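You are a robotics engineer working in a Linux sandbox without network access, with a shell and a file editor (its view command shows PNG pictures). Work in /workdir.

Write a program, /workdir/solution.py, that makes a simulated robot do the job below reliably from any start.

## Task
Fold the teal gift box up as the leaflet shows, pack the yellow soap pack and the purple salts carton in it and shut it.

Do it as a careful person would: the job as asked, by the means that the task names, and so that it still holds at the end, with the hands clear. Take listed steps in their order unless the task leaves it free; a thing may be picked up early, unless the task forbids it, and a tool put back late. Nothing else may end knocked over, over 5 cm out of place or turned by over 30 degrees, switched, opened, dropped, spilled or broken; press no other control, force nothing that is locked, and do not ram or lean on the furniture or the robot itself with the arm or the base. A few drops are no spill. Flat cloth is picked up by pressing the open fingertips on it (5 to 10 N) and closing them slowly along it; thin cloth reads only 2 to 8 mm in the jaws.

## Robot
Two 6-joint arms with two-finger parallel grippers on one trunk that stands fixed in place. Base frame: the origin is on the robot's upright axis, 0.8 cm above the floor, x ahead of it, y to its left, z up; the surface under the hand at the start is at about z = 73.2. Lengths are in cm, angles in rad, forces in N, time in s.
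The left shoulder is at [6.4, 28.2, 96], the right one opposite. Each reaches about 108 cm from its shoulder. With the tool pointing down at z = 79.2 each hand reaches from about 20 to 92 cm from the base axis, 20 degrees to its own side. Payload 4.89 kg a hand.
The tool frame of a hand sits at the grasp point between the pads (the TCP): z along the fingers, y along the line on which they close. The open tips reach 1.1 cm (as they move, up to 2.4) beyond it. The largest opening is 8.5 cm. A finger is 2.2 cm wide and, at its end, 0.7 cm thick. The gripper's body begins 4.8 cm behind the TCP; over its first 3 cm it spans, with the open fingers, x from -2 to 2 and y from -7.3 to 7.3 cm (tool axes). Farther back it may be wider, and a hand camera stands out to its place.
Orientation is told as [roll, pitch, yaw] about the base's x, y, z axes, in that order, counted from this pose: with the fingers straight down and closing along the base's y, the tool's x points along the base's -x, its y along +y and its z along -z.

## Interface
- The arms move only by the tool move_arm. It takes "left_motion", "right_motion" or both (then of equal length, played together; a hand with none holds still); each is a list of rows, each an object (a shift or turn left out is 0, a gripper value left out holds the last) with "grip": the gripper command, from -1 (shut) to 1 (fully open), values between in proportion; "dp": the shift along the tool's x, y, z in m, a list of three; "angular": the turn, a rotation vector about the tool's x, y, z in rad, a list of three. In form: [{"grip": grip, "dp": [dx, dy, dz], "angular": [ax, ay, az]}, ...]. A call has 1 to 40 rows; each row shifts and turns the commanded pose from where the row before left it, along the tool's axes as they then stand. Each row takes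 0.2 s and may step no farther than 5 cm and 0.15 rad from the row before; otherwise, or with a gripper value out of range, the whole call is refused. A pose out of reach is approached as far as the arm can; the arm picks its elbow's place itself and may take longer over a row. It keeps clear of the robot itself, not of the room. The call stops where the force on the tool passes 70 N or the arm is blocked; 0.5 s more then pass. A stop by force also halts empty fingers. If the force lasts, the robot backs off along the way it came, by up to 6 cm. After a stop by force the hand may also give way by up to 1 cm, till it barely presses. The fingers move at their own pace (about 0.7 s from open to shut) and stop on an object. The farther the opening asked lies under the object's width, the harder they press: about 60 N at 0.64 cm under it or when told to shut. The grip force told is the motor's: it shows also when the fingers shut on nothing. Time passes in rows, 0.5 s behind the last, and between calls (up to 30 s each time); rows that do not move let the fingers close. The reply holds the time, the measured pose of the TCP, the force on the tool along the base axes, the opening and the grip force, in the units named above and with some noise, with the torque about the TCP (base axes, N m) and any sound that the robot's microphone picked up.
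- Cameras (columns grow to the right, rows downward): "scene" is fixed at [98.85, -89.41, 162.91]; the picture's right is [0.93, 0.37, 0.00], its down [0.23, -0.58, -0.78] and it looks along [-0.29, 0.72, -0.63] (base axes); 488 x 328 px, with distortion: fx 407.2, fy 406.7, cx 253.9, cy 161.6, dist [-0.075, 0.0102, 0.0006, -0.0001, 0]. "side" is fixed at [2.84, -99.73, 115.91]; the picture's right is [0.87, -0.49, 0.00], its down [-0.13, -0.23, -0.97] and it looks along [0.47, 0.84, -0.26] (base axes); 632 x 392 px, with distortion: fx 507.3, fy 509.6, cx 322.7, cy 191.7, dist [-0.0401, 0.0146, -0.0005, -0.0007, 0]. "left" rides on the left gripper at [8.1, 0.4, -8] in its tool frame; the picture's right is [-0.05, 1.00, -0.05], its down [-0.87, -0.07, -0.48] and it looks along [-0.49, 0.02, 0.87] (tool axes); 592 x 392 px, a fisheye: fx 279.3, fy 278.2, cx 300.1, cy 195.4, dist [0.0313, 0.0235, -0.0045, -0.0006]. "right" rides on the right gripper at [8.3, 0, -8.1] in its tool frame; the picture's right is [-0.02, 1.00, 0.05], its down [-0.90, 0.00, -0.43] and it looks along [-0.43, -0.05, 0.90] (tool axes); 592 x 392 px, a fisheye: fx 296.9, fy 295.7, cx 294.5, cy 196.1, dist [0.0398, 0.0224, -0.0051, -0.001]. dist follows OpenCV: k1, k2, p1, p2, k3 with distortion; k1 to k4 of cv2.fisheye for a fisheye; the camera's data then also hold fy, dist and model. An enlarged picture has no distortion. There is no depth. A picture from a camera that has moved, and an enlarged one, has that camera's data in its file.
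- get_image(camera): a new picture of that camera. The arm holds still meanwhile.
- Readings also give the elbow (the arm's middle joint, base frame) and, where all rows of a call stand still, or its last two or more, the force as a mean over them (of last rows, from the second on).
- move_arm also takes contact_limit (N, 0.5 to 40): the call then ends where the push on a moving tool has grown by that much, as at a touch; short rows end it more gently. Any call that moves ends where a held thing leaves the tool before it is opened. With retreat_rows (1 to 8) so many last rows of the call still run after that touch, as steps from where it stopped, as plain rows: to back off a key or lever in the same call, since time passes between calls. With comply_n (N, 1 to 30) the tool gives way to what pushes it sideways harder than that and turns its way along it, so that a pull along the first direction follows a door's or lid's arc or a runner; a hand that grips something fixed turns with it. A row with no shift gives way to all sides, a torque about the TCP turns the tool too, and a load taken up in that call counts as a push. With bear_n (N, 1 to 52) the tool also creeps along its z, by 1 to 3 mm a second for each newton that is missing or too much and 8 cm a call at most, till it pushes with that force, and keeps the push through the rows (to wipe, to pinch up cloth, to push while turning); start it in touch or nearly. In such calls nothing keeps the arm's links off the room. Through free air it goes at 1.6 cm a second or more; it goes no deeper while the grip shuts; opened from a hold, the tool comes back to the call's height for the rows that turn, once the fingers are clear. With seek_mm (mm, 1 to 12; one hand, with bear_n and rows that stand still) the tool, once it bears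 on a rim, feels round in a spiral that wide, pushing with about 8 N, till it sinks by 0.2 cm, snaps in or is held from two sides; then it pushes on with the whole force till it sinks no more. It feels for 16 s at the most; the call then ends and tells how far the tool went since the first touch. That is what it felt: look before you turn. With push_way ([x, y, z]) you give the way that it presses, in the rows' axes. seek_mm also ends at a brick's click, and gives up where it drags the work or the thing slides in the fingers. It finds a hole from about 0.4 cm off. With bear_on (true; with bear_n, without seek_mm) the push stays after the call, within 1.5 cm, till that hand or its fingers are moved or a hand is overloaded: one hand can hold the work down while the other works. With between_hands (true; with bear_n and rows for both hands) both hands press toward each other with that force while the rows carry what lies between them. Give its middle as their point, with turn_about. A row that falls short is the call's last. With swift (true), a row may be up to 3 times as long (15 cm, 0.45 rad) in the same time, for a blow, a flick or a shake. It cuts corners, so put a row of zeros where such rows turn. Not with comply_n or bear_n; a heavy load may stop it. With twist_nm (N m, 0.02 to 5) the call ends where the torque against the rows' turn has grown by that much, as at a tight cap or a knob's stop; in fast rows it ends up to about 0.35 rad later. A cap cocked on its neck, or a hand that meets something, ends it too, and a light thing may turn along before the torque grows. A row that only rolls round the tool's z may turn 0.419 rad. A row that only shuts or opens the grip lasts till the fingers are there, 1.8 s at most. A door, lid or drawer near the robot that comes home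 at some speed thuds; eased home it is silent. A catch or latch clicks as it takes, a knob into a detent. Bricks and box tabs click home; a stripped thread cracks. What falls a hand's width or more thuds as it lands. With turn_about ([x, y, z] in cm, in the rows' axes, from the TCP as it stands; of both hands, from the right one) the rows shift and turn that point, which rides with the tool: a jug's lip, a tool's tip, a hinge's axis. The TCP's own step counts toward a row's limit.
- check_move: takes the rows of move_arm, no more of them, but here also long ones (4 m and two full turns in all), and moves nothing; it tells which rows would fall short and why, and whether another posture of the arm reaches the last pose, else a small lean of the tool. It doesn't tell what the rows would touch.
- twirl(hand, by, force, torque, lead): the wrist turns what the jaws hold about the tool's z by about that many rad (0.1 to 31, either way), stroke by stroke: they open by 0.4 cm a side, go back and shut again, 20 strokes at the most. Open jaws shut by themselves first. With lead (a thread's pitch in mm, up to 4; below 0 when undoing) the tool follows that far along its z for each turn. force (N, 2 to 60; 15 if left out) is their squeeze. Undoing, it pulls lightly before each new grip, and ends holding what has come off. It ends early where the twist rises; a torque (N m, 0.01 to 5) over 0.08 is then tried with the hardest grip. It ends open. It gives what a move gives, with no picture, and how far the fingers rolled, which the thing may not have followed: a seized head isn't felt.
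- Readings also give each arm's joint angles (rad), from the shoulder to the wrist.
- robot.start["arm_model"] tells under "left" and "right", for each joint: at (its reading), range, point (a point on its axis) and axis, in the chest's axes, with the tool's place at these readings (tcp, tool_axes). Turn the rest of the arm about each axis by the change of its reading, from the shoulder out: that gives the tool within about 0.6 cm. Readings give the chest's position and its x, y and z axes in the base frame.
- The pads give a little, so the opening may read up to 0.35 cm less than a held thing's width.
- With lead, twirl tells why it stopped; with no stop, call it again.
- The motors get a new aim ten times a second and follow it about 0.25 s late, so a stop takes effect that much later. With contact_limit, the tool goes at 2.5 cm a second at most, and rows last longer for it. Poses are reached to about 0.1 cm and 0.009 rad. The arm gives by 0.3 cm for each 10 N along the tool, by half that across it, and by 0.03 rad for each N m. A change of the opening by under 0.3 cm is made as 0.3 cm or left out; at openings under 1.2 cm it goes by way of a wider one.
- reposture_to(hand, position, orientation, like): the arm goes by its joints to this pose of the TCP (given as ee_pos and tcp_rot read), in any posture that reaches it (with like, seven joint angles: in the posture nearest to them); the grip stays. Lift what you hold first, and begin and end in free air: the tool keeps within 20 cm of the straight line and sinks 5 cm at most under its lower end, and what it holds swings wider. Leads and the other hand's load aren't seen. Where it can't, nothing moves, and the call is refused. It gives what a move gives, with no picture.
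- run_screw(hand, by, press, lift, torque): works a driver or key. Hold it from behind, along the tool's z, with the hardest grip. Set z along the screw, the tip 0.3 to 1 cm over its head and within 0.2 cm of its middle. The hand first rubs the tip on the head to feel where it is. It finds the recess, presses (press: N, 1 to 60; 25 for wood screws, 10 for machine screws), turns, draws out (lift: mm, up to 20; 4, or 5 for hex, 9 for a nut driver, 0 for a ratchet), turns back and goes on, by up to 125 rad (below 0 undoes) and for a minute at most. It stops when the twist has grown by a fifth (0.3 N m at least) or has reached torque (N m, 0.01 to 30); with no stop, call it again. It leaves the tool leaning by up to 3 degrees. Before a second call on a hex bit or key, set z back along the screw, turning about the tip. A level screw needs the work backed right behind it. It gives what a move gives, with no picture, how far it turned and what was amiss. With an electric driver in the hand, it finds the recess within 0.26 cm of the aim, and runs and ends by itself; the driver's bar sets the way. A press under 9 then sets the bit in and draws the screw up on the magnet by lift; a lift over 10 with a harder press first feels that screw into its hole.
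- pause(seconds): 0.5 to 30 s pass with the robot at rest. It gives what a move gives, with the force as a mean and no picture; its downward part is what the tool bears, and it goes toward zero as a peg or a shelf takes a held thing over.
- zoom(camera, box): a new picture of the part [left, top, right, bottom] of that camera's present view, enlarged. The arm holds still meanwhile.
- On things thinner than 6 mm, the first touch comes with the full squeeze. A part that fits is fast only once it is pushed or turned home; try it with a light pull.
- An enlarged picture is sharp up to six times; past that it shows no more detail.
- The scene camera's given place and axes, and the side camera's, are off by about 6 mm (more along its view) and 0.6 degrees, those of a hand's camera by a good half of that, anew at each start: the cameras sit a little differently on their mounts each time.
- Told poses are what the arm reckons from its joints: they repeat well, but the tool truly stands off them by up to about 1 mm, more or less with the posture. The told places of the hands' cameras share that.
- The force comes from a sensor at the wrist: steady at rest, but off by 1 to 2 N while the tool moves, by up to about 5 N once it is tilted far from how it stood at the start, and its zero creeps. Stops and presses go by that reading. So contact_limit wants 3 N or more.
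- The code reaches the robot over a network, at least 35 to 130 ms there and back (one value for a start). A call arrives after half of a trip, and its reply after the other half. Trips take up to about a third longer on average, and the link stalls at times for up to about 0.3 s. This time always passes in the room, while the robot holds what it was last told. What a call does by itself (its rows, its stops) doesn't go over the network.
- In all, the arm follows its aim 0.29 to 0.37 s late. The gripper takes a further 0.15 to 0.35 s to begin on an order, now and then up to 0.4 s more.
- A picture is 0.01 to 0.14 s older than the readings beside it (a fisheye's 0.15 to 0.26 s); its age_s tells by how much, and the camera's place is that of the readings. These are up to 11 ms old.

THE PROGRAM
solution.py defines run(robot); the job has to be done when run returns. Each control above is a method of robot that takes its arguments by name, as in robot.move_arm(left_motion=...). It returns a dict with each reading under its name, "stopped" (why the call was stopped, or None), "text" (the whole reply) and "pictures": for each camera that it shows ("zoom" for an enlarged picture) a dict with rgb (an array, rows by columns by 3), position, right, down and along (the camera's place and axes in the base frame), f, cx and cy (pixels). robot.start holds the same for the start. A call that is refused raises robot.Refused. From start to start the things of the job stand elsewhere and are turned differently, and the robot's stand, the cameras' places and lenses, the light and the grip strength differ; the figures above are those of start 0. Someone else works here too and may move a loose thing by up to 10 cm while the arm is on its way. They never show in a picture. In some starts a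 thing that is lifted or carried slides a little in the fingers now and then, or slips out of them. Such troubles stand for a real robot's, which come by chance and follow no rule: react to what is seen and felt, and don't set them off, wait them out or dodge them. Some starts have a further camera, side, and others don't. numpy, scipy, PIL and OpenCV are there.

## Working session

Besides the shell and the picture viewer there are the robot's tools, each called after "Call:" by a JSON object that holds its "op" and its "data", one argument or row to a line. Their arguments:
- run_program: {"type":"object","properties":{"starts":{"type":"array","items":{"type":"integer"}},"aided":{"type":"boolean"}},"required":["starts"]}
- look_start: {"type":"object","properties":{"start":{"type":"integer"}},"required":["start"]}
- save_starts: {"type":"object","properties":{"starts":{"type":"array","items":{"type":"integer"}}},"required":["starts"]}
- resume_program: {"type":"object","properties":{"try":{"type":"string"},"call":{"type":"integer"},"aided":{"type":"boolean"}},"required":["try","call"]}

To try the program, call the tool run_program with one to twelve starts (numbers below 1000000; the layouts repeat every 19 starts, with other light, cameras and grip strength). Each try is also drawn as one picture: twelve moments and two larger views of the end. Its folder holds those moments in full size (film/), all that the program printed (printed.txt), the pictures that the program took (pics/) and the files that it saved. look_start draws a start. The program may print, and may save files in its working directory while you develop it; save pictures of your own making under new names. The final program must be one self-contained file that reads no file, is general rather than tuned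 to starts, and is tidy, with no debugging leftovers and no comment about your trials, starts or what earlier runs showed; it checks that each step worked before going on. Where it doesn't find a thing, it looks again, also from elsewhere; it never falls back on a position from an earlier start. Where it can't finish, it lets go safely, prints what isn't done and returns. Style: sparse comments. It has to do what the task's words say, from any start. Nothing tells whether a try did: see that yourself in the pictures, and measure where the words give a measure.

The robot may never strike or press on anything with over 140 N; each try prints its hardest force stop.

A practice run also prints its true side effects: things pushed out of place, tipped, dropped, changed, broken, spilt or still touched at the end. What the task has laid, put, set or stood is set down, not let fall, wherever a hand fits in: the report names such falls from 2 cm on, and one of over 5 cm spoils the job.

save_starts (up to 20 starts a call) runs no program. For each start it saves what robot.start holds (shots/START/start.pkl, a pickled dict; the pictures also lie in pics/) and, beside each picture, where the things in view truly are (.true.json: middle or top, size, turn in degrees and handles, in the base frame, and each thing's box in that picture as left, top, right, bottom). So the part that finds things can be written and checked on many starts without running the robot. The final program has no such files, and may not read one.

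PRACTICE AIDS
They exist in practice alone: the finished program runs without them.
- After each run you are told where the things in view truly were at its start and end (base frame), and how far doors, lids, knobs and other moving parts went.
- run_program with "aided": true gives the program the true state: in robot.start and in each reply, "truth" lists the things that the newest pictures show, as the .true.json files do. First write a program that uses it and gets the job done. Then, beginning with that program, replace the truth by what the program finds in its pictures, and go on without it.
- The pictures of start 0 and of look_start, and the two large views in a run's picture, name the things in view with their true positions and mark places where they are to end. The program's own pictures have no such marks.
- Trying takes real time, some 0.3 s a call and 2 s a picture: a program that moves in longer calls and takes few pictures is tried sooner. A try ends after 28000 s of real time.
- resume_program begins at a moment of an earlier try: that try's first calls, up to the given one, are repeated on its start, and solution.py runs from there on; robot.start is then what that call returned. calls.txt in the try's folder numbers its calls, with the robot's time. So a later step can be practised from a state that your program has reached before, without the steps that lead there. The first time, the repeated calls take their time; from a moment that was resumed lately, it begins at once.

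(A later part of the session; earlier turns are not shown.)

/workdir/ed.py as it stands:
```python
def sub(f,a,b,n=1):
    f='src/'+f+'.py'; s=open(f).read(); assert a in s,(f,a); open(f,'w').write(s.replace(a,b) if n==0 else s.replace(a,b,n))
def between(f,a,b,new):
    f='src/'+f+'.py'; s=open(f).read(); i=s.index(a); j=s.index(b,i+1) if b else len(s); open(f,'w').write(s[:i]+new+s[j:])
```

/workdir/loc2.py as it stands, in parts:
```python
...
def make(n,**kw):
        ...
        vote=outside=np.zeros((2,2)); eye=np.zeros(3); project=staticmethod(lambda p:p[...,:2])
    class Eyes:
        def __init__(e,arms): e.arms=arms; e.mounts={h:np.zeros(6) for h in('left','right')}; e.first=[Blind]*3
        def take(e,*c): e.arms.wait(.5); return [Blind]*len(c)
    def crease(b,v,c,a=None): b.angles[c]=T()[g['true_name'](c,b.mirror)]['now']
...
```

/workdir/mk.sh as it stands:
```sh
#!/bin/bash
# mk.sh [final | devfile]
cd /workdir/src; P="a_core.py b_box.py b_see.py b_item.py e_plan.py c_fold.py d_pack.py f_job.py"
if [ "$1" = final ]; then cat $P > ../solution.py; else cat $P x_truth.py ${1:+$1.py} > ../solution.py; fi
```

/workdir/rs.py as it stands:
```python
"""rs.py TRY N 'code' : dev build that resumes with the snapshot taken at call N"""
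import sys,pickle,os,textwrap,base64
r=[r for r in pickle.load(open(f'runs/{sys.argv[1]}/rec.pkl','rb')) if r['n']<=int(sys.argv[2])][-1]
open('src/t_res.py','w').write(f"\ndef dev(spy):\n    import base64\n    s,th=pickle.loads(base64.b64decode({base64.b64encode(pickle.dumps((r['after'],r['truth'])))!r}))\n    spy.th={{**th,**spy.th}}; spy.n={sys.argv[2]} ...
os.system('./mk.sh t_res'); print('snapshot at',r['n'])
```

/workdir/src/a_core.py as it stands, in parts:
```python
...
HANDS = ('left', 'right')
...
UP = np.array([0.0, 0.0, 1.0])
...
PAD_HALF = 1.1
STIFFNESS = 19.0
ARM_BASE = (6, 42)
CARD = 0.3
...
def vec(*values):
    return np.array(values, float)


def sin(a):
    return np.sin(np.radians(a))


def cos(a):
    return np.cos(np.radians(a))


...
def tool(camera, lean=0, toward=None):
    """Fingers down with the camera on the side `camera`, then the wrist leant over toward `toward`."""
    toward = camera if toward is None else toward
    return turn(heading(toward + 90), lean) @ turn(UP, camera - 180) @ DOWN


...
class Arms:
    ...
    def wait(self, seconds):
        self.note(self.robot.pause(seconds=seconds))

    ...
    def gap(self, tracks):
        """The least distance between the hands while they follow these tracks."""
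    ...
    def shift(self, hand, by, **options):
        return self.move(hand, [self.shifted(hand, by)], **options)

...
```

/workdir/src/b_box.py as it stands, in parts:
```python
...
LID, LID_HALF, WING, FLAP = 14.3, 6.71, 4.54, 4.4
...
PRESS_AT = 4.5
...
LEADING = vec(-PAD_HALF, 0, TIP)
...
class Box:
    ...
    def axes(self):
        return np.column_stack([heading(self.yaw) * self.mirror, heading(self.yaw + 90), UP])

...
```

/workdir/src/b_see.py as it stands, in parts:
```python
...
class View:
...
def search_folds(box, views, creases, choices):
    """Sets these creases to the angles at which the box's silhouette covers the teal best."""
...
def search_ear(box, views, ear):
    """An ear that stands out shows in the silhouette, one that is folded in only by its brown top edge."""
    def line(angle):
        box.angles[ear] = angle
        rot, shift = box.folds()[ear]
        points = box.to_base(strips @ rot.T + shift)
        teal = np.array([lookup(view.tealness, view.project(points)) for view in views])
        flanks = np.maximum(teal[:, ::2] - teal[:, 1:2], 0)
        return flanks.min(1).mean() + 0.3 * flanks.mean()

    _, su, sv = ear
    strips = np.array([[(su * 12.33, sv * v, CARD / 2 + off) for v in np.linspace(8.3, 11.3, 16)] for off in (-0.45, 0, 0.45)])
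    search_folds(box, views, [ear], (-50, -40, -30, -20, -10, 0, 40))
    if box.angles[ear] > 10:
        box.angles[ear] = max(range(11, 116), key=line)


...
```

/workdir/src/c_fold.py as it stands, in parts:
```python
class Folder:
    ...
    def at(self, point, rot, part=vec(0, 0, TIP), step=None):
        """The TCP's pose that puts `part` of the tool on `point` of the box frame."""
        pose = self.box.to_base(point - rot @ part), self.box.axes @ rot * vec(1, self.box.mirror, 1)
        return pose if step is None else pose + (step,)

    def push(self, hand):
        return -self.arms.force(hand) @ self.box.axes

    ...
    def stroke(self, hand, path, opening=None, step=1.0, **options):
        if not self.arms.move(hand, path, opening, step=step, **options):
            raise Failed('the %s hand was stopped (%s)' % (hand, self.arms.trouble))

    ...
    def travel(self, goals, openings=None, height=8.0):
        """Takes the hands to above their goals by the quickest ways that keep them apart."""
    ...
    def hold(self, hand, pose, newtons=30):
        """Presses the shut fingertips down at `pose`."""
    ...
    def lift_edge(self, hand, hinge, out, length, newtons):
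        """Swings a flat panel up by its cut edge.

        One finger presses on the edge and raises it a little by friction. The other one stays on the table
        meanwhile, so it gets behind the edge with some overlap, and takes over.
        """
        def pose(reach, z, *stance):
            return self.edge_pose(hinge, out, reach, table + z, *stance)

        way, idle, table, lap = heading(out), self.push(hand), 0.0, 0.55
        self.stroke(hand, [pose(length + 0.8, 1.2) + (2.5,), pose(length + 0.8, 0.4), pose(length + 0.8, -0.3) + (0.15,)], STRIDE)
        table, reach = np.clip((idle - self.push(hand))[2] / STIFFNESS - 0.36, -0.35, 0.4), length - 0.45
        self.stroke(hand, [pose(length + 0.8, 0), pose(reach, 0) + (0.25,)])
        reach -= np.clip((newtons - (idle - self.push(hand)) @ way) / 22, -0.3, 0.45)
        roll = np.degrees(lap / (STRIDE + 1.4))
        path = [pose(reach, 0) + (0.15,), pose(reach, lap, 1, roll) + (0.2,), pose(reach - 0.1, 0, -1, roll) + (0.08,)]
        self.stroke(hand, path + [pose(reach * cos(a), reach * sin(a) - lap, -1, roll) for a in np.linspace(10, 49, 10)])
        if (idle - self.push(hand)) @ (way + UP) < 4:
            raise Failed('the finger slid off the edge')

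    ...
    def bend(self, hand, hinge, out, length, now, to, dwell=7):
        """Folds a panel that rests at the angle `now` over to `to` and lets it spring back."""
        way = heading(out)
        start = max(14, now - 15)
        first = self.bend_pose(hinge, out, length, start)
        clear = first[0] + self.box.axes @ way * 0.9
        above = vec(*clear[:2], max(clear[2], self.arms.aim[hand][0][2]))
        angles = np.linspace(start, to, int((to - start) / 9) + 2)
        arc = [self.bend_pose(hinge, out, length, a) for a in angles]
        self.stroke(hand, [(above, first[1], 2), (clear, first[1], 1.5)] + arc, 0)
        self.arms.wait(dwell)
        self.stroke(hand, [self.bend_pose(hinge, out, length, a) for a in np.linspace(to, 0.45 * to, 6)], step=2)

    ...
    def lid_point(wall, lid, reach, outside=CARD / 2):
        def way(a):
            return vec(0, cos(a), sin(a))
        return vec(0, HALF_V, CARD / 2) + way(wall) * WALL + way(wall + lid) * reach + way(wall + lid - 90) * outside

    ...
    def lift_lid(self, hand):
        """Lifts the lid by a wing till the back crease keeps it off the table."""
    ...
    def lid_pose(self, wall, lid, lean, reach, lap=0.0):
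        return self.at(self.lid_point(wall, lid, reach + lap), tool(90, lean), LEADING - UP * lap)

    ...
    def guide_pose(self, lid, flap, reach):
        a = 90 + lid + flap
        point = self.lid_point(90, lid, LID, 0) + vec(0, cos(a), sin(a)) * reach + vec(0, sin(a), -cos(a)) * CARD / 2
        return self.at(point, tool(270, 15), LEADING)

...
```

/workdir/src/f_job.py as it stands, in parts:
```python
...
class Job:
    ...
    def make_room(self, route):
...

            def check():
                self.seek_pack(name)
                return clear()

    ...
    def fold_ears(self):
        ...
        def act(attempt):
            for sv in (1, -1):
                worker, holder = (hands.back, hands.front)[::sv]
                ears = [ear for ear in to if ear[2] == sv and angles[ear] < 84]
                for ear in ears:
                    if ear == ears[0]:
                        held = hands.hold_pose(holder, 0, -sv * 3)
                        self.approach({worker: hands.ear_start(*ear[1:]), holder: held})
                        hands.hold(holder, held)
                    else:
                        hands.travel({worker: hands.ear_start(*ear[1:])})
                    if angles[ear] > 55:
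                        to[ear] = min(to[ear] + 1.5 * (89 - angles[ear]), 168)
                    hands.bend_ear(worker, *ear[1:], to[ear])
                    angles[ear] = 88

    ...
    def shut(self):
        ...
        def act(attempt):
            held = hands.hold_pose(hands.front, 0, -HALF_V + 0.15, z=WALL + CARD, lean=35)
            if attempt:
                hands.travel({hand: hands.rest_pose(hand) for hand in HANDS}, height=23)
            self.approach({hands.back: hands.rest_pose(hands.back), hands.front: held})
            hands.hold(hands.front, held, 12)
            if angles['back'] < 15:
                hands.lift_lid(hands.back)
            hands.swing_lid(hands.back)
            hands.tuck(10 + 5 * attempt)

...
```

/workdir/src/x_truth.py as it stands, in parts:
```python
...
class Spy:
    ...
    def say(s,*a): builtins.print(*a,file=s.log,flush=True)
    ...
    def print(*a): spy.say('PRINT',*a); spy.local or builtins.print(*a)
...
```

```bash
cd /workdir && python3 - <<'E'
from ed import *
sub('b_see','"""An ear that stands out shows in the silhouette, one that is folded in only by its brown top edge."""','"""An ear that is folded in shows by its brown top edge on the teal, one that stands out in the silhouette."""')
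between('b_see',"    search_folds(box, views, [ear], (-50","\n\nclass Eyes",'''    contrast, box.angles[ear] = max((line(angle), angle) for angle in range(11, 103))
    if contrast < 0.12:
        box.angles[ear] = -40
        search_folds(box, views, [ear], range(-50, 11, 10))
''')
sub('f_job',"if ear[2] == sv and angles[ear] < 84]","if ear[2] == sv and (attempt == 0 or angles[ear] < 84)]")
E
for s in 19; do awk '/lift_lid/{f=1} f' runs/041_start$s/log.txt | sed -E 's/ (soap|salts)=\S+//g' | cut -c1-170 | head -48; done; echo; for s in 3 1 29 6; do grep -E " tuck " runs/041_start$s/log.txt | sed -E 's/ (soap|salts)=\S+//g' | cut -c1-170 | sed -n 4,8p; echo; done
```

```text
217 lift_lid t=484 w=3.47/0
218 lift_lid t=486 Rw=97 w=0.27/82
219 lift_lid t=489 I=92 lid=-1 Rw=96 box=54.9,9.3,-179 rF=0,-4,2 w=0.27/82
220 lift_lid t=493 lF=0,2,5 rF=0,-3,1
221 lift_lid t=495 lid=0 Rw=97 box=55.0,9.5,-179 rF=1,-2,2 w=0.27/82
222 lift_lid t=496 Rw=96 w=2.99/0
223 lift_lid t=498 w=2.99/0
224 travel t=500 B=27 box=55.0,9.4,-179
225 swing_lid t=507 Lbe=90 Rbe=90 B=89 lid=6
226 swing_lid t=509 B=90 lid=50
227 tuck t=511
228 tuck t=512 lid=66
229 tuck t=516 Lbe=89 Rbe=89 B=86 lid=79 Rw=95 fl=52 box=55.0,9.3,-179
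230 tuck t=518 Lbe=90 Rbe=90 B=88 lid=89 Lw=96 fl=28 lF=-0,0,4
231 tuck t=520 lid=87 fl=41
232 tuck t=523 F=89 lid=91 fl=4 rF=-5,-4,20
233 tuck t=534 F=90 B=89 lid=90 box=55.1,9.3,-179 rF=-4,-2,20
234 tuck t=536 Lbe=89 Rbe=89 B=87 lid=84 fl=19
235 travel t=539 Lbe=87 Rbe=88 B=51 lid=55 fl=20
236 check t=546
237 settle t=547
242 settle t=554
244 hold t=555 lF=1,3,11
246 swing_lid t=565 B=58 lid=61
247 swing_lid t=567 Lbe=106 Rbe=107 T=87 B=66 lid=58 box=55.0,12.6,-178
248 tuck t=569 Lbe=104 Rbe=105 lid=57
249 tuck t=570 Lbe=103 Rbe=104 B=67 box=54.9,14.0,-178
250 tuck t=574 Lbe=102 Rbe=102 box=54.9,14.3,-178
251 tuck t=576 Lbe=101 fl=53 box=54.9,15.0,-178 rF=-0,-5,6
252 tuck t=578 Lbe=95 Rbe=89 B=68 lid=56 fl=30 box=54.9,15.2,-178
253 tuck t=581 Lbe=88 Rbe=88 B=74 rF=-2,-3,9
254 tuck t=597 B=72 box=54.9,15.4,-178 rF=-1,-3,9
255 tuck t=599 B=65
256 travel t=602 B=51 lid=55
257 check t=609
258 settle t=610
263 settle t=616
265 hold t=618 Lbe=87
266 hold t=619
268 swing_lid t=629
269 swing_lid t=631 Lbe=88 B=61 lid=60 box=54.8,17.3,-178 rF=-1,-2,3
270 tuck t=634 Lbe=89 Rbe=89
271 tuck t=635 box=54.7,18.6,-177 rF=-0,-2,3
272 tuck t=638 B=62 box=54.7,18.9,-177
273 tuck t=640 Lbe=90 Rbe=90 lid=59 fl=58 box=54.7,19.6,-177 rF=0,-4,6
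274 tuck t=643 Lbe=91 Rbe=91 B=63 fl=30 box=54.7,19.8,-177
275 tuck t=645 Lbe=88 Rbe=88 B=65 lid=57 box=54.6,20.1,-177 rF=-0,-2,4
276 tuck t=666 box=54.6,20.2,-177 rF=-0,-1,4

271 tuck t=540 Lbe=94 Rbe=90 B=88 lid=87 fl=41 box=58.4,7.8,-177 lF=0,2,3
272 tuck t=542 Ls=88 Lbe=93 lid=86 fl=43
273 tuck t=545 Ls=89 lid=91 fl=3 rF=-4,-3,17
274 tuck t=555 Lbe=94 lid=90 fl=2 box=58.5,7.9,-176 rF=-4,-2,17
275 tuck t=558 Lbe=90 lid=84 fl=18

281 tuck t=606 B=87 lid=85 Lw=94 Rw=95 fl=92 box=59.1,8.2,-178 lF=0,3,0 rF=-2,-2,6
282 tuck t=608 lid=86
283 tuck t=611 Lbe=90 Rbe=90 B=88 lid=95 fl=85 rF=-2,-1,13
284 tuck t=622 box=59.2,8.2,-178 rF=-2,-1,14
285 tuck t=624

250 tuck t=521 B=90 lid=79 fl=111 rF=-1,-2,7
251 tuck t=523 B=89 lid=83 fl=95
252 tuck t=525 Ls=90 Rs=90 B=88 lid=94 fl=86 rF=-2,-1,13
253 tuck t=536 rF=-2,-0,13
254 tuck t=539 I=91

250 tuck t=560 lid=77 fl=113 lF=-3,4,9
251 tuck t=562 lid=82 fl=96
252 tuck t=565 Ls=90 Rs=90 lid=93 fl=88 lF=-3,-1,13
253 tuck t=575 fl=87 box=65.9,2.5,-1 lF=-3,0,13
254 tuck t=578
```

```bash
cd /workdir && for d in runs/041_* runs/037_start{2,10,15}; do echo "$d $(grep -o ' fl=[0-9]*/[0-9]*' $d/log.txt | head -5 | tail -1) :" $(grep -E " (tuck|swing_lid) " $d/log.txt | head -7 | sed -E 's/ (soap|salts|box|.be|.w|.s|t|T|I|F)=\S+//g; s/^[0-9]+ \w+//; s/!!.*//' | tr '\n' '|'); done; cat src/t_tuck.py; cat t.py | head -30
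```

```text
runs/041_start1  fl=47/51 : B=89 lid=6| B=90 lid=50|| lid=65| B=86 lid=73 fl=105 lF=0,6,0 rF=-3,-7,5| B=87 lid=85 fl=92 lF=0,3,0 rF=-2,-2,6| lid=86|
runs/041_start19  fl=47/50 : B=89 lid=6| B=90 lid=50|| lid=66| B=86 lid=79 fl=52| B=88 lid=89 fl=28 lF=-0,0,4| lid=87 fl=41|
runs/041_start29  fl=90/86 : B=88 lid=6| B=90 lid=48|| lid=63| B=89 lid=67 fl=113 lF=2,4,1 rF=-3,-4,6| B=90 lid=79 fl=111 rF=-1,-2,7| B=89 lid=83 fl=95|
runs/041_start3  fl=46/52 : B=90 lid=6| lid=50| lid=51| lid=65 rF=-1,-3,2| B=87 lid=77 fl=60 lF=1,3,2| B=88 lid=87 fl=41 lF=0,2,3| lid=86 fl=43|
runs/041_start4  fl=46/51 : B=89 lid=6 fl=50| B=90 lid=49|| lid=64 rF=1,-2,3| lid=65 fl=116 lF=1,3,-1 rF=-0,-4,8| lid=77 fl=111 rF=-1,-5,10| lid=81 fl=96|
runs/041_start6  fl=90/87 : B=88 lid=6| B=90 lid=46 lF=-0,3,1| lid=47| lid=63| lid=64 fl=117 lF=-2,5,8 rF=2,-3,-0| lid=77 fl=113 lF=-3,4,9| lid=82 fl=96|
runs/037_start2  fl=90/86 : B=87 lid=6 fl=50| B=90 lid=46 lF=1,4,1| lid=47| lid=62 lF=1,1,3| lid=63 fl=116 lF=-1,6,8 rF=-1,-4,0| lid=76 fl=113 lF=-3,3,10 rF=-1,-3,0| B=89 lid=82 fl=95|
runs/037_start10  fl=90/85 : B=89 lid=6 | B=90 lid=49 | | lid=64 | B=86 lid=73 fl=103 lF=2,6,-0 rF=-0,-4,5 | B=87 lid=84 fl=92 rF=-1,0,4 | lid=85 |
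runs/037_start15  fl=44/51 : B=89 lid=6| B=90 lid=48 lF=1,3,0| lid=49| lid=64| lid=65 fl=120 lF=-2,5,6 rF=-1,-4,0| lid=78 fl=114 lF=1,4,7 rF=-1,-3,1| lid=82 fl=96|
    frame(); Z=lambda:spy.zoom(camera='scene',box=[215,140,335,220]) if not spy.local else robot.snap(); h=f.front
    def F(): arms.wait(2); spy.say('   tip',f.tip(h,LEADING),'F',arms.force(h),[round(spy.ang(n),1) for n in('back wall','lid','lid flap') if n in spy.th])
    if not spy.local:
        arms.shift('left',vec(0,1,1)); resync('left','right'); f.hold(f.front,f.hold_pose(f.front,0,LID_START+3))
        f.bend(f.back,vec(0,LID_START+LID,0),90,FLAP,16,97,.5)
    frame(); hp=f.hold_pose(f.front,0,-HALF_V+0.15,z=WALL+CARD,lean=35)
    f.travel({f.front:hp,f.back:f.rest_pose(f.back)}); f.hold(f.front,hp,10)
    f.lift_lid(f.back); f.swing_lid(f.back); F()
    def sw(hand,path,opening=None,step=1.0):
        arms.move(hand,path,opening,step=step); Z()
    f.stroke=sw; f.tuck(); F()
    arms.shift(f.back,f.axes[:,1]*5); arms.move(h,[f.raised(h,16)]); Z(); F(); arms.wait(30); F()
import loc2,sys
g,s=loc2.make(17,box=(58,-6,0),angles={k:88 for k in('left side','right side','left front ear','right front ear','left back ear','right back ear')},items=((60,52,20),(60,-52,60)),**eval(sys.argv[1] if sys.argv[1:] else '{}'))
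def dev(spy):
    job=g['Job'](spy); job.box.origin[:]=58,-6,s.z; g['ATTEMPTS']=1
    r=job.hands.roll_in
    def rr(h): s.view=((40,-7,9),(0,-7,6),620); r(h)
    job.hands.roll_in=rr
    try: job.fold_front()
    except g['Failed']: print('FAILED')
g['dev']=dev; g['run'](s)
```

```bash
cd /workdir && cat > e1.py <<'E'
from ed import *
between('c_fold','    def guide_pose(','        self.stroke(self.front, [front(-7.5','''    def guide_pose(self, lid, flap, lap, lean):
        """The finger's narrow side against the flap, ending `lap` below the flap's tip."""
        a = 90 + lid + flap
        point = self.lid_point(90, lid, LID, 0) + vec(0, cos(a), sin(a)) * (FLAP + min(lap, 0)) + vec(0, sin(a), -cos(a)) * CARD / 2
        return self.at(point, tool(270, lean), LEADING - UP * max(lap, 0))

    def tuck(self, dwell):
        """One finger lowers the lid while the other steers the flap in behind the inner wall.

        The flap is first pushed by its tip: a push on its face would only pull the lid down.
        """
        def front(v, z, lean):
            return self.at(vec(0, v, z), tool(270, lean), LEADING)

        def back(lid):
            return self.lid_pose(90, lid, max(0, 0.45 * (84 - lid)), PRESS_AT)

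        self.stroke(self.front, [front(-6, 7.5, 35), front(-12, 8, 20), front(-12, 8, 6)], step=2)
        self.stroke(self.back, [back(58), back(68)])
        self.stroke(self.front, [self.guide_pose(67, 50, 1.4, 6)], step=0.7)
        keys = ((68, 67, 50, 1.4, 6), (69, 65, 95, 1.1, 12), (71, 63, 112, 0, 15), (71, 62, 114, -1.4, 15), (84, 75, 110, -1.5, 15))
        stages = np.vstack([np.linspace(a, b, 10)[1:] for a, b in zip(keys, keys[1:])])
        self.arms.play({self.back: [back(lid) for lid in stages[:, 0]], self.front: [self.guide_pose(*at) for at in stages[:, 1:]]})
''')
E
python3 e1.py
cat > /tmp/tk.py <<'E'
play=arms.play
def pl(paths,*a,**k):
    if len(paths)==2 and len(paths[hands.back])==36:
        for i in range(0,36,6): play({h:p[i:i+6] for h,p in paths.items()}); spy.say('gap %.1f'%arms.gap({h:[arms.aim[h]] for h in HANDS}))
        return True
    return play(paths,*a,**k)
arms.play=pl; globals()['ATTEMPTS']=1
try: job.shut()
except Failed as e: print(e)
E
grep "== measure" runs/041_start19/log.txt | tail -1 | cut -c1-40;  grep "== measure" runs/041_start3/log.txt | tail -1 | cut -c1-40; grep -n "pause\|get_image" runs/041_start19/calls.txt | sed -n '/^23[0-9]/p'
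```

```text
  == measure 0.95 n=211 err [-0.06  0.16
  == measure 0.95 n=252 err [-0.08  0.2 
233:233 533.6 s pause
236:236 546.0 s pause
237:237 547.1 s pause
238:238 547.2 s get_image
239:239 547.3 s get_image
```

```bash
cd /workdir && sed -n 60,100p lsim.py | cut -c1-260
```

```text
<geom name="{h}_blk" type="box" pos="{S([-4.2,0,-10.3])}" size="{S([1.3,1.8,2])}" {c}/><geom name="{h}_cam" type="box" pos="{S([8.5,0,-9.9])}" euler="0 -27 0" size="{S([1.4,2.2,1.4])}" {c}/>
<geom type="box" size=".12 .12 .3" contype="0" conaffinity="8" group="4"/></body>'''
            for i in range(5): w+=f'<body name="{h}_l{i}" mocap="true"><geom name="{h}_l{i}" type="capsule" size="{S([(6,21),(4.5,19.6),(4.2,9),(4.2,6.5),(6.2,7)][i])}" contype="0" conaffinity="0" rgba=".7 .7 .75 1"/></body>'
        s.m=m=mujoco.MjModel.from_xml_string(f'<mujoco><option timestep=".001" integrator="implicitfast" cone="elliptic" impratio="10" noslip_iterations="2"><flag multiccd="enable" midphase="disable"/></option><default><geom solref=".003 1" solimp=".97 .995 .0
        s.d=d=mujoco.MjData(m); s.J=np.array([m.joint(n).id for n in PAN]); s.qa=m.jnt_qposadr[s.J]
        s.ty=np.array([v[4]*tau*strong.get(n,1)*(.55 if n in('lid','lid flap','back wall') else 1) for n,v in PAN.items()]); s.p=np.zeros(len(PAN)); s.pm=s.p.copy(); s.lock=np.zeros(len(PAN),bool); s.ix={n:i for i,n in enumerate(PAN)}
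        for n,a in (angles or {}).items(): i=s.ix[n]; s.p[i]=s.pm[i]=d.qpos[s.qa[i]]=np.radians(a)
        s.cmd={'left':(A(57,25,100),R0),'right':(A(55,-20,100),R0)}; s.w={h:8.5 for h in s.cmd}; s.wn=dict(s.w); s.q={h:np.array(AM[h]['at']) for h in s.cmd}; s.F={}
        for h,(p,R) in s.cmd.items():
            d.joint(h).qpos[:]=np.r_[p/100,Rot.from_matrix(R).as_quat(scalar_first=True)]
            for k in 'ab': d.joint(h+k).qpos[:]=.0425
        s.G={h:[g for g in range(m.ngeom) if m.geom(g).name.startswith(h+'_')] for h in s.cmd}
        s.seen={}; s.gap=(99,); s.snd=''; mujoco.mj_forward(m,d); s.play(s.cmd,s.cmd,.1); s.start=s.reply(); s.start['pictures']={}
    def play(s,a,b,T):
        m,d=s.m,s.d; n=int(round(T/.01)); tr={}
        for h in a:
            f=np.arange(1,n+1)[:,None]/n; tr[h]=((a[h][0]+(b[h][0]-a[h][0])*f)/100,(Rot.from_matrix(a[h][1])*Rot.from_rotvec(Rot.from_matrix(a[h][1].T@b[h][1]).as_rotvec()*f)).as_quat(scalar_first=True),(b[h][0]-a[h][0])/100/T)
            j=m.joint(h); m.dof_damping[j.dofadr[0]:j.dofadr[0]+6]=[200]*3+[1.5]*3
        e=np.zeros(3)
        for i in range(n):
            for h in a:
                q=d.joint(h).qpos; B=d.body(h); mujoco.mju_subQuat(e,tr[h][1][i],q[3:]); F=A(2800,2800,2000)*(tr[h][0][i]-q[:3]); s.F[h]=-F
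                B.xfrc_applied[:3]=F+200*tr[h][2]; B.xfrc_applied[3:]=B.xmat.reshape(3,3)@e*33
                s.wn[h]+=np.clip(s.w[h]-s.wn[h],-.12,.12)
                for k in 'ab': d.actuator(h+k).ctrl=s.wn[h]/200
                if i%4==0:
                    w=np.clip(d.joint(h+'a').qpos[0]*200,0,8.5); dz=ext(w)-1.1; t=(8.5-w)/8.5*.8
                    for k,sg in(('a',1),('b',-1)):
                        m.body(h+k).pos[2]=dz/100
                        for g,u,v,f in(('cpl',A(3.06+3.18*np.cos(t-.13),-8.35+3.18*np.sin(t-.13)),A(w/2+2.55,-4+dz),.5),('spr',A(1.32,-7.75),A(w/2+.75,-3.35+dz),.3)):
                            G=m.geom(f'{h}_{g}{k}'); c=u+(v-u)*f; G.pos[:]=0,sg*c[0]/100,c[1]/100; an=-sg*np.arctan2(*(v-u))/2; G.quat[:]=np.cos(an),np.sin(an),0,0
            th=d.qpos[s.qa]; sg=np.sign(th); fast=sg*s.K*np.maximum(0,abs(th)*.88-.14); slow=sg*s.K*np.maximum(0,abs(th)-.12); ld=(th-s.p)*sg>.14
            s.p=np.where(ld&((fast-s.p)*sg>0),fast,s.p); s.p=s.p+np.where(ld&((slow-s.p)*sg>0),(slow-s.p)*.01/4*s.warp,0)
            s.p=np.where((s.p>.1)&(th<s.p-.5),th+.5,s.p)
            Ee=np.minimum(np.radians(62),np.radians(12)+.8*s.pm); s.pm=np.maximum(s.pm,abs(s.p))
            m.jnt_stiffness[s.J]=np.where(s.lock,3,s.ty/Ee*(1-.25*np.minimum(1,s.pm/.25))); m.qpos_spring[s.qa]=np.where(s.lock,np.pi/2,s.p)
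            for grp in(('front wall','wall top','inner wall'),):
                ii=[s.ix[k] for k in grp]
                if not s.lock[ii[0]] and abs(th[ii[0]]-np.pi/2)<.08 and abs(np.sum(th[ii]-np.pi/2))<.06 and abs(th[ii[1]]-np.pi/2)<.2: s.lock[ii]=True; s.snd='sound: a click'
            mujoco.mj_step(m,d,10)
        f=np.zeros(6); cur={}
```

```bash
cd /workdir && python3 rs.py 041_start19 211 "$(cat /tmp/tk.py)"
```

```text
snapshot at 211
```

Call:
{"op": "resume_program", "data": {
  "try": "041_start19",
  "call": 211,
  "aided": true
}}

```text
start 19: the program ran to its end; ended at 554 s after 33 calls; force stops 0; side effects: none; picture: runs/042_start19/film.png
truly, at the start (base frame, cm): teal gift box middle [67.9, 8.7, 73.4], turned 107.0 degrees; yellow soap pack middle [70.0, -27.1, 74.2], turned -119.0 degrees; teal gift box inside top [67.7, 8.7, 73.5], turned 107.0 degrees; purple salts carton middle [58.9, 42.5, 74.2], turned -157.0 degrees; teal gift box left lid wing middle [51.0, -5.7, 73.4], turned to 0.0 degrees (shut 90.0, open 0.0); teal gift box left back ear middle [61.0, -3.7, 73.4], turned to 0.0 degrees (shut 90.0, open 0.0); teal gift box lid middle [48.7, 2.7, 73.4], turned to 0.0 degrees (shut 90.0, open 0.0); teal gift box back wall middle [58.0, 5.6, 73.4], turned to -0.0 degrees (shut 90.0, open 0.0); teal gift box lid flap middle [39.8, -0.1, 73.4], turned to 0.0 degrees (shut 90.0, open 0.0); teal gift box left side middle [70.8, -0.6, 73.4], turned to -0.0 degrees (shut 90.0, open 0.0); teal gift box right lid wing middle [45.8, 10.9, 73.4], turned to 0.0 degrees (shut 90.0, open 0.0); teal gift box right side middle [64.9, 18.1, 73.4], turned to -0.0 degrees (shut 90.0, open 0.0); teal gift box right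 back ear middle [55.2, 15.0, 73.4], turned to 0.0 degrees (shut 90.0, open 0.0); teal gift box right front ear middle [74.7, 21.1, 73.4], turned to -0.0 degrees (shut 90.0, open 0.0); teal gift box left front ear middle [80.6, 2.4, 73.4], turned to -0.0 degrees (shut 90.0, open 0.0); teal gift box front wall middle [77.7, 11.8, 73.4], turned to -0.0 degrees (shut 90.0, open 0.0)
truly, at the end (base frame, cm): teal gift box middle [55.0, 9.2, 73.4], turned -178.0 degrees; yellow soap pack middle [54.6, 11.8, 74.5], turned -178.0 degrees; teal gift box inside top [55.0, 9.1, 73.5], turned -178.0 degrees; purple salts carton middle [55.0, 6.2, 74.5], turned -179.0 degrees; teal gift box wall top middle [54.7, 16.6, 78.7], turned to 87.6 degrees (shut 90.0, open 0.0); teal gift box right back ear middle [50.9, 1.8, 76.0], turned to 89.5 degrees (shut 90.0, open 0.0); teal gift box right front ear middle [50.5, 16.4, 76.0], turned to 89.6 degrees (shut 90.0, open 0.0); teal gift box back wall middle [55.2, 1.5, 76.0], turned to 87.8 degrees (shut 90.0, open 0.0); teal gift box front wall middle [54.7, 16.9, 76.0], turned to 89.5 degrees (shut 90.0, open 0.0); teal gift box right lid wing middle [48.4, 8.6, 76.3], turned to 94.9 degrees (shut 90.0, open 0.0); teal gift box inner wall middle [54.8, 16.2, 76.1], turned to 91.6 degrees (shut 90.0, open 0.0); teal gift box right side middle [47.8, 9.0, 76.0], turned to 89.7 degrees (shut 90.0, open 0.0); teal gift box lid flap middle [54.8, 15.7, 75.8], turned to 84.9 degrees (shut 90.0, open 0.0); teal gift box lid middle [55.0, 8.5, 78.3], turned to 94.8 degrees (shut 90.0, open 0.0); teal gift box left back ear middle [59.4, 2.0, 76.0], turned to 89.5 degrees (shut 90.0, open 0.0); teal gift box left front ear middle [59.0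, 16.7, 76.0], turned to 89.6 degrees (shut 90.0, open 0.0)
truly, parts that move: teal gift box left lid wing turns from 90 (shut) to 0 (open) degrees: 0 at the start, 0 to 163.5 on the way, 96 at the end; teal gift box left back ear turns from 90 (shut) to 0 (open) degrees: 0 at the start, -72.3 to 149.5 on the way, 89.5 at the end; teal gift box lid turns from 90 (shut) to 0 (open) degrees: 0 at the start, -0.9 to 94.8 on the way, 94.8 at the end; teal gift box back wall turns from 90 (shut) to 0 (open) degrees: -0 at the start, -0.8 to 90.5 on the way, 87.8 at the end; teal gift box lid flap turns from 90 (shut) to 0 (open) degrees: 0 at the start, 0 to 105.9 on the way, 84.9 at the end; teal gift box left side turns from 90 (shut) to 0 (open) degrees: -0 at the start, -0 to 159 on the way, 89.7 at the end; teal gift box right lid wing turns from 90 (shut) to 0 (open) degrees: 0 at the start, 0 to 161.2 on the way, 94.9 at the end; teal gift box right side turns from 90 (shut) to 0 (open) degrees: -0 at the start, -0 to 157.9 on the way, 89.7 at the end
```

```bash
cd /workdir && sed -E 's/ (soap|salts)=\S+//g' runs/042_start19/log.txt | cut -c1-170 | tail -26
```

```text
224 pl t=499 B=26 box=55.0,9.3,-179
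225 pl t=506 Lbe=90 Rbe=90 B=90 lid=6
226 pl t=508 lid=50
227 pl t=510 Lfe=90 Rfe=90 lid=51
228 pl t=511 lid=68
229 pl t=513 box=54.9,9.3,-179
230 pl t=515 lid=66 fl=75 box=55.0,9.3,-179 rF=-2,-3,6
gap 4.2
231 pl t=517 lid=69 fl=98
gap 3.3
232 pl t=519 B=89 lid=71 fl=105 lF=0,3,-1 rF=-1,-2,4
gap 2.9
233 pl t=521 B=88 fl=106 lF=0,4,-2 rF=-1,-3,4
gap 2.9
234 pl t=523 Lbe=89 Rbe=89 B=86 lid=78 fl=96 lF=0,4,-0 rF=-0,-2,5
gap 2.5
235 pl t=525 B=87 lid=86 Lw=96 Rw=95 fl=92 box=54.9,9.2,-178
gap 1.8
236 pl t=527
237 pl t=530 Ls=90 Rs=90 Lbe=90 Rbe=90 B=88 lid=95 fl=85 rF=-1,0,14
238 tuck t=540 box=55.0,9.2,-178 rF=-1,0,14
239 pl t=543
240 pl t=546
241 check t=552
242 settle t=554
  == shut n=244 err [-0.04  0.02] -0.4 F=90/90 B=87/88 lid=93/95 fl=90/85 Ls=90/90 Lw=98/96 Lbe=86/90 Rs=90/90 Rw=97/95 Rbe=87/90
```

```bash
cd /workdir && cat > e1.py <<'E'
from ed import *
between('c_fold',"        self.stroke(self.front, [front(-6, 7.5, 35)","        stages = np.vstack([np.linspace(a, b, 10)",'''        first = (77, 76, 30, 1.2, 3) if again else (68, 67, 50, 1.4, 6)
        keys = (first, (69, 65, 90, 1.1, 12), (71, 63, 112, 0, 15), (71, 62, 114, -1.4, 15), (84, 75, 114, -1.5, 15))
        self.stroke(self.front, [front(-6, 7.5, 35), front(-13, 8, 20), front(-13, 7.5, 6)], step=2)
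        self.stroke(self.back, [back(58), back(first[0])])
        self.stroke(self.front, [self.guide_pose(*first[1:])], step=0.7)
''')
sub('c_fold','def tuck(self, dwell)','def tuck(self, again)')
sub('c_fold','''        self.arms.wait(dwell)
        self.arms.shift(self.back''','''        self.arms.wait(20 if again else 10)
        self.arms.shift(self.back''')
sub('c_fold','    def guide_pose(','''    def swing_creased_lid(self, hand):
        """Stands the back wall up under a lid that has sprung open, by a push just above the lid's crease."""
        path = [self.lid_pose(wall, 52, 25, 0.9) for wall in (30, 45, 55, 65, 75, 85, 93)]
        clear = (path[0][0] + self.box.axes[:, 1] * 3, path[0][1])
        self.travel({hand: clear}, height=19)
        self.stroke(hand, [clear + (2.5,)] + path + [self.lid_pose(90, 55, 14, PRESS_AT)], step=0.5)

    def guide_pose(''')
between('f_job',"            hands.hold(hands.front, held, 12)","\n        def check",'''            hands.hold(hands.front, held, 25 if attempt else 12)
            creased = angles['lid'] > 25
            if angles['back'] < 15:
                hands.lift_lid(hands.back)
            (hands.swing_creased_lid if creased else hands.swing_lid)(hands.back)
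            hands.tuck(again=creased)
''')
E
python3 e1.py; python3 rs.py 041_start19 235 "
def persist(what,act,check):
    for a in (1,):
        spy.say(check(),{k:job.box.angles[k] for k in('back','lid','flap')},job.box.origin); act(a)
    spy.say(check())
job.persist=persist
$(cat /tmp/tk.py)"
```

```text
snapshot at 211
```

Call:
{"op": "resume_program", "data": {
  "try": "041_start19",
  "call": 235,
  "aided": true
}}

```text
start 19: the program ran to its end; ended at 625 s after 30 calls; force stops 0; side effects: none; picture: runs/043_start19/film.png
truly, at the start (base frame, cm): teal gift box middle [67.9, 8.7, 73.4], turned 107.0 degrees; yellow soap pack middle [70.0, -27.1, 74.2], turned -119.0 degrees; teal gift box inside top [67.7, 8.7, 73.5], turned 107.0 degrees; purple salts carton middle [58.9, 42.5, 74.2], turned -157.0 degrees; teal gift box left lid wing middle [51.0, -5.7, 73.4], turned to 0.0 degrees (shut 90.0, open 0.0); teal gift box left back ear middle [61.0, -3.7, 73.4], turned to 0.0 degrees (shut 90.0, open 0.0); teal gift box lid middle [48.7, 2.7, 73.4], turned to 0.0 degrees (shut 90.0, open 0.0); teal gift box back wall middle [58.0, 5.6, 73.4], turned to -0.0 degrees (shut 90.0, open 0.0); teal gift box lid flap middle [39.8, -0.1, 73.4], turned to 0.0 degrees (shut 90.0, open 0.0); teal gift box left side middle [70.8, -0.6, 73.4], turned to -0.0 degrees (shut 90.0, open 0.0); teal gift box right lid wing middle [45.8, 10.9, 73.4], turned to 0.0 degrees (shut 90.0, open 0.0); teal gift box right side middle [64.9, 18.1, 73.4], turned to -0.0 degrees (shut 90.0, open 0.0); teal gift box right back ear middle [55.2, 15.0, 73.4], turned to 0.0 degrees (shut 90.0, open 0.0); teal gift box right front ear middle [74.7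, 21.1, 73.4], turned to -0.0 degrees (shut 90.0, open 0.0); teal gift box left front ear middle [80.6, 2.4, 73.4], turned to -0.0 degrees (shut 90.0, open 0.0); teal gift box front wall middle [77.7, 11.8, 73.4], turned to -0.0 degrees (shut 90.0, open 0.0)
truly, at the end (base frame, cm): teal gift box middle [55.2, 7.9, 73.4], turned -178.0 degrees; yellow soap pack middle [54.8, 10.8, 74.5], turned -178.0 degrees; teal gift box inside top [55.2, 7.8, 73.5], turned -178.0 degrees; purple salts carton middle [55.2, 5.1, 74.5], turned -179.0 degrees; teal gift box lid flap middle [55.4, -1.3, 93.4], turned to 13.5 degrees (shut 90.0, open 0.0); teal gift box right lid wing middle [48.9, -0.9, 84.4], turned to 94.8 degrees (shut 90.0, open 0.0); teal gift box lid middle [55.4, -2.7, 84.3], turned to 50.4 degrees (shut 90.0, open 0.0); teal gift box left lid wing middle [61.9, -0.5, 84.4], turned to 95.9 degrees (shut 90.0, open 0.0); teal gift box right back ear middle [51.1, 0.4, 76.1], turned to 87.7 degrees (shut 90.0, open 0.0); teal gift box wall top middle [55.0, 15.3, 78.7], turned to 87.4 degrees (shut 90.0, open 0.0); teal gift box right side middle [48.0, 7.7, 76.0], turned to 89.2 degrees (shut 90.0, open 0.0); teal gift box back wall middle [55.4, -1.6, 75.3], turned to 45.4 degrees (shut 90.0, open 0.0); teal gift box front wall middle [54.9, 15.6, 76.0], turned to 89.5 degrees (shut 90.0, open 0.0); teal gift box inner wall middle [55.0, 14.9, 76.1], turned to 91.8 degrees (shut 90.0, open 0.0); teal gift box left back ear middle [59.6, 0.6, 76.1], turned to 86.7 degrees (shut 90.0, open 0.0); teal gift box left side middle [62.3, 8.1, 76.0], turned to 89.2 degrees (shut 90.0, open 0.0)
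truly, parts that move: teal gift box left lid wing turns from 90 (shut) to 0 (open) degrees: 0 at the start, 0 to 96.9 on the way, 95.9 at the end; teal gift box left back ear turns from 90 (shut) to 0 (open) degrees: 0 at the start, 0 to 90.1 on the way, 86.7 at the end; teal gift box lid turns from 90 (shut) to 0 (open) degrees: 0 at the start, -1.4 to 90.9 on the way, 50.4 at the end; teal gift box back wall turns from 90 (shut) to 0 (open) degrees: -0 at the start, -0 to 90.5 on the way, 45.4 at the end; teal gift box lid flap turns from 90 (shut) to 0 (open) degrees: 0 at the start, -3.1 to 85 on the way, 13.5 at the end; teal gift box left side turns from 90 (shut) to 0 (open) degrees: -0 at the start, -0 to 89.2 on the way, 89.2 at the end; teal gift box right lid wing turns from 90 (shut) to 0 (open) degrees: 0 at the start, 0 to 96.8 on the way, 94.8 at the end; teal gift box right side turns from 90 (shut) to 0 (open) degrees: -0 at the start, -0 to 89.2 on the way, 89.2 at the end
```

```bash
cd /workdir && sed -E 's/ (soap|salts)=\S+//g' runs/043_start19/log.txt | cut -c1-170 | tail -32
```

```text
238 settle t=549
False {'back': np.float64(52.18368436293943), 'lid': np.float64(54.22888759165144), 'flap': np.int64(60)} [55.09  9.3  73.14]
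241 pl t=552
242 pl t=554
243 settle t=555
245 pl t=557 lF=-4,2,26
246 pl t=560
247 pl t=568 Lbe=89 Rbe=89 B=84 lid=64
248 pl t=570
249 pl t=572 B=87 lid=81
250 pl t=573
251 pl t=575 B=86 lid=74 fl=57 box=55.1,9.2,-179 lF=-0,4,-0 rF=-2,-3,8
gap 4.4
252 pl t=577 lid=76 fl=85 box=55.1,9.1,-179
gap 3.6
253 pl t=579 T=87 B=87 lid=82 fl=47 box=55.1,7.9,-179
gap 2.9
254 pl t=581 B=86 lid=80 fl=41
gap 2.9
255 pl t=583 B=87 lid=83
gap 2.5
256 pl t=585 B=88 lid=87 fl=40
gap 1.6
257 pl t=588 Lbe=90 Rbe=90 lid=88 fl=38
258 pl t=590 F=89 lid=91 fl=2 rF=-5,-3,20
259 tuck t=611 F=90 B=89 lid=90 fl=-3 box=55.2,7.9,-178 rF=-4,-1,20
260 pl t=614 Lbe=89 Rbe=89 B=87 lid=86 fl=12
261 pl t=616 Lbe=87 Rbe=88 B=45 lid=50 fl=14
262 check t=623
263 settle t=624
False
  == shut n=265 err [-0.02  0.01] -0.5 F=90/90 B=47/45 lid=49/50 fl=60/14 Ls=90/89 Lw=98/96 Lbe=86/87 Rs=90/89 Rw=97/95 Rbe=87/88
```

```bash
cd /workdir && cat > e1.py <<'E'
from ed import *
between('c_fold',"        first = (77, 76","        stages = np.vstack([np.linspace(a, b, 10)",'''        keys = ((68, 67, 50, 1.4, 6), (63, 61, 90, 1.1, 12), (65, 61, 114, 0, 15), (68, 62, 114, -1.4, 15), (84, 75, 114, -1.5, 15))
        self.stroke(self.front, [front(-6, 7.5, 35), front(-13, 8, 20), front(-13, 9.5, 6)], step=2)
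        self.stroke(self.back, [back(58), back(68)])
        self.stroke(self.front, [self.guide_pose(*keys[0][1:])], step=0.7)
''')
sub('c_fold','def tuck(self, again)','def tuck(self, dwell)')
sub('c_fold','20 if again else 10','dwell')
sub('f_job','hands.tuck(again=creased)','hands.tuck(10 + 5 * attempt)')
E
python3 e1.py; ./mk.sh t_res
```

```text
(no output)
```

Call:
{"op": "resume_program", "data": {
  "try": "041_start19",
  "call": 235,
  "aided": true
}}

```text
start 19: the program ran to its end; ended at 620 s after 30 calls; force stops 0; side effects: none; picture: runs/044_start19/film.png
truly, at the start (base frame, cm): teal gift box middle [67.9, 8.7, 73.4], turned 107.0 degrees; yellow soap pack middle [70.0, -27.1, 74.2], turned -119.0 degrees; teal gift box inside top [67.7, 8.7, 73.5], turned 107.0 degrees; purple salts carton middle [58.9, 42.5, 74.2], turned -157.0 degrees; teal gift box left lid wing middle [51.0, -5.7, 73.4], turned to 0.0 degrees (shut 90.0, open 0.0); teal gift box left back ear middle [61.0, -3.7, 73.4], turned to 0.0 degrees (shut 90.0, open 0.0); teal gift box lid middle [48.7, 2.7, 73.4], turned to 0.0 degrees (shut 90.0, open 0.0); teal gift box back wall middle [58.0, 5.6, 73.4], turned to -0.0 degrees (shut 90.0, open 0.0); teal gift box lid flap middle [39.8, -0.1, 73.4], turned to 0.0 degrees (shut 90.0, open 0.0); teal gift box left side middle [70.8, -0.6, 73.4], turned to -0.0 degrees (shut 90.0, open 0.0); teal gift box right lid wing middle [45.8, 10.9, 73.4], turned to 0.0 degrees (shut 90.0, open 0.0); teal gift box right side middle [64.9, 18.1, 73.4], turned to -0.0 degrees (shut 90.0, open 0.0); teal gift box right back ear middle [55.2, 15.0, 73.4], turned to 0.0 degrees (shut 90.0, open 0.0); teal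 gift box right front ear middle [74.7, 21.1, 73.4], turned to -0.0 degrees (shut 90.0, open 0.0); teal gift box left front ear middle [80.6, 2.4, 73.4], turned to -0.0 degrees (shut 90.0, open 0.0); teal gift box front wall middle [77.7, 11.8, 73.4], turned to -0.0 degrees (shut 90.0, open 0.0)
truly, at the end (base frame, cm): teal gift box wall top middle [54.9, 16.2, 78.7], turned to 87.4 degrees (shut 90.0, open 0.0); teal gift box right back ear middle [51.1, 1.4, 76.0], turned to 89.5 degrees (shut 90.0, open 0.0); teal gift box back wall middle [55.3, 1.0, 76.0], turned to 87.8 degrees (shut 90.0, open 0.0); teal gift box right lid wing middle [48.6, 8.2, 76.3], turned to 93.9 degrees (shut 90.0, open 0.0); teal gift box front wall middle [54.9, 16.5, 76.0], turned to 89.5 degrees (shut 90.0, open 0.0); teal gift box inner wall middle [54.9, 15.8, 76.1], turned to 91.8 degrees (shut 90.0, open 0.0); teal gift box right side middle [47.9, 8.6, 76.0], turned to 89.7 degrees (shut 90.0, open 0.0); teal gift box lid middle [55.1, 8.1, 78.3], turned to 94.8 degrees (shut 90.0, open 0.0); teal gift box lid flap middle [54.9, 15.3, 75.8], turned to 84.9 degrees (shut 90.0, open 0.0); teal gift box left side middle [62.3, 9.0, 76.0], turned to 89.7 degrees (shut 90.0, open 0.0)
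truly, parts that move: teal gift box left lid wing turns from 90 (shut) to 0 (open) degrees: 0 at the start, 0 to 96.3 on the way, 95.2 at the end; teal gift box left back ear turns from 90 (shut) to 0 (open) degrees: 0 at the start, 0 to 89.6 on the way, 89.5 at the end; teal gift box lid turns from 90 (shut) to 0 (open) degrees: 0 at the start, 0 to 94.9 on the way, 94.8 at the end; teal gift box back wall turns from 90 (shut) to 0 (open) degrees: -0 at the start, -0 to 87.8 on the way, 87.8 at the end; teal gift box lid flap turns from 90 (shut) to 0 (open) degrees: 0 at the start, 0 to 105.5 on the way, 84.9 at the end; teal gift box left side turns from 90 (shut) to 0 (open) degrees: -0 at the start, -0 to 89.7 on the way, 89.7 at the end; teal gift box right lid wing turns from 90 (shut) to 0 (open) degrees: 0 at the start, 0 to 95.1 on the way, 93.9 at the end; teal gift box right side turns from 90 (shut) to 0 (open) degrees: -0 at the start, -0 to 89.7 on the way, 89.7 at the end
```

```bash
cd /workdir && sed -E 's/ (soap|salts)=\S+//g' runs/044_start19/log.txt | cut -c1-170 | tail -24 | tr '\n' '|'
```

```text
248 pl t=570 T=87 lid=65|249 pl t=572 B=86 lid=74|250 pl t=574 lid=73 fl=23|251 pl t=576 B=85 lid=67 fl=55 lF=1,6,-0 rF=-1,-7,9|gap 4.8|252 pl t=578 B=87 lid=60 fl=78 lF=1,6,-1 rF=-2,-7,14|gap 4.2|253 pl t=580 B=85 lid=71 fl=106 box=55.1,9.3,-178 rF=0,-0,3|gap 3.4|254 pl t=582 fl=105 lF=0,3,-2 rF=-1,-0,5|gap 3.3|255 pl t=584 B=86 lid=75 Rw=94 box=55.1,9.3,-179 lF=-0,4,-1 rF=-0,-2,6|gap 2.7|256 pl t=586 B=87 lid=86 Lw=95 fl=92 box=55.1,8.8,-179 rF=0,-0,4|gap 1.6|257 pl t=588|258 pl t=590 Ls=90 Rs=90 Lbe=90 Rbe=90 B=88 lid=95 fl=85 rF=-1,1,14|259 tuck t=606 rF=-1,1,13|260 pl t=609|261 pl t=612|262 check t=618|263 settle t=620|True|  == shut n=265 err [0.01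 0.02] 0.6 F=90/90 B=87/88 lid=93/95 fl=90/85 Ls=90/90 Lw=98/95 Lbe=86/90 Rs=90/90 Rw=97/94 Rbe=87/90|
```

```bash
cd /workdir && cat > e1.py <<'E'
from ed import *
between('c_fold',"        keys = ((68, 67","        self.stroke(self.front, [front(-6, 7.5",'''        keys = ((68, 67, 50, 1.4, 6), (63, 61, 90, 1.1, 12), (65, 61, 114, 0, 15), (68, 62, 114, -1.4, 15),
                (76, 68, 115, -1.5, 15), (84, 76, 108, -1.5, 15))
''')
sub('c_fold',"np.linspace(a, b, 10)[1:]","np.linspace(a, b, 9)[1:]")
sub('c_fold',"table, reach = np.clip((idle - self.push(hand))[2] / STIFFNESS - 0.36, -0.35, 0.4), length - 0.45","table, reach = (self.arms.pose(hand)[0] - pose(0, 0.1)[0])[2], length - 0.45")
sub('c_fold',"0.0, 0.55\n","0.0, 0.6\n")
sub('a_core',"STIFFNESS = 19.0\n","")
E
python3 e1.py; grep -n STIFFNESS src/[a-f]_*.py; ./mk.sh
sed -E 's/ box=\S+//' runs/041_start3/log.txt | awk '$1>=203 && $1<=236' | grep -v "settle\|travel" | cut -c1-140 | head -16;  sed -E 's/ box=\S+//' runs/041_start4/log.txt | awk '$1>=217 && $1<=250' | grep -v "settle\|travel" | cut -c1-140 | head -16
```

```text
203 pick t=430 w=7.24/0
204 squeeze t=431 w=5.24/0
205 squeeze t=432 w=5.0/1
206 squeeze t=434 w=4.88/12
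209 carry t=437 salts=66.7,-38.3,75.6,-57 w=4.48/0 !! stopped in row 5 (right hand): the held thing left the tool; the commanded pose is now
210 let_go t=438 w=5.68/0
211 let_go t=439
212 let_go t=440 w=5.68/0
227 pick t=460 w=7.24/0
228 pick t=461 w=7.24/0
229 squeeze t=463 w=5.24/0
230 squeeze t=464 w=5.0/2
231 squeeze t=465 w=4.88/12
234 carry t=469 salts=66.7,-38.3,82.6,-57 w=4.88/12
235 carry t=473 salts=58.2,9.9,82.7,3 w=4.88/12
221 pick t=461 salts=65.8,-45.0,74.3,180 w=7.24/0
222 pick t=462 salts=66.1,-45.6,74.3,180 w=7.24/0
223 squeeze t=464 w=5.2/0
224 squeeze t=465 w=4.8/0
225 squeeze t=467 w=4.52/0
226 squeeze t=468 w=4.24/0
227 let_go t=469 w=5.44/0
228 let_go t=470
229 let_go t=472 w=5.44/0
244 pick t=493 w=7.24/0
245 pick t=495 w=7.24/0
246 squeeze t=496 w=5.12/0
247 squeeze t=497 w=4.84/0
248 squeeze t=498 w=4.72/9
249 squeeze t=500 w=4.64/19
```

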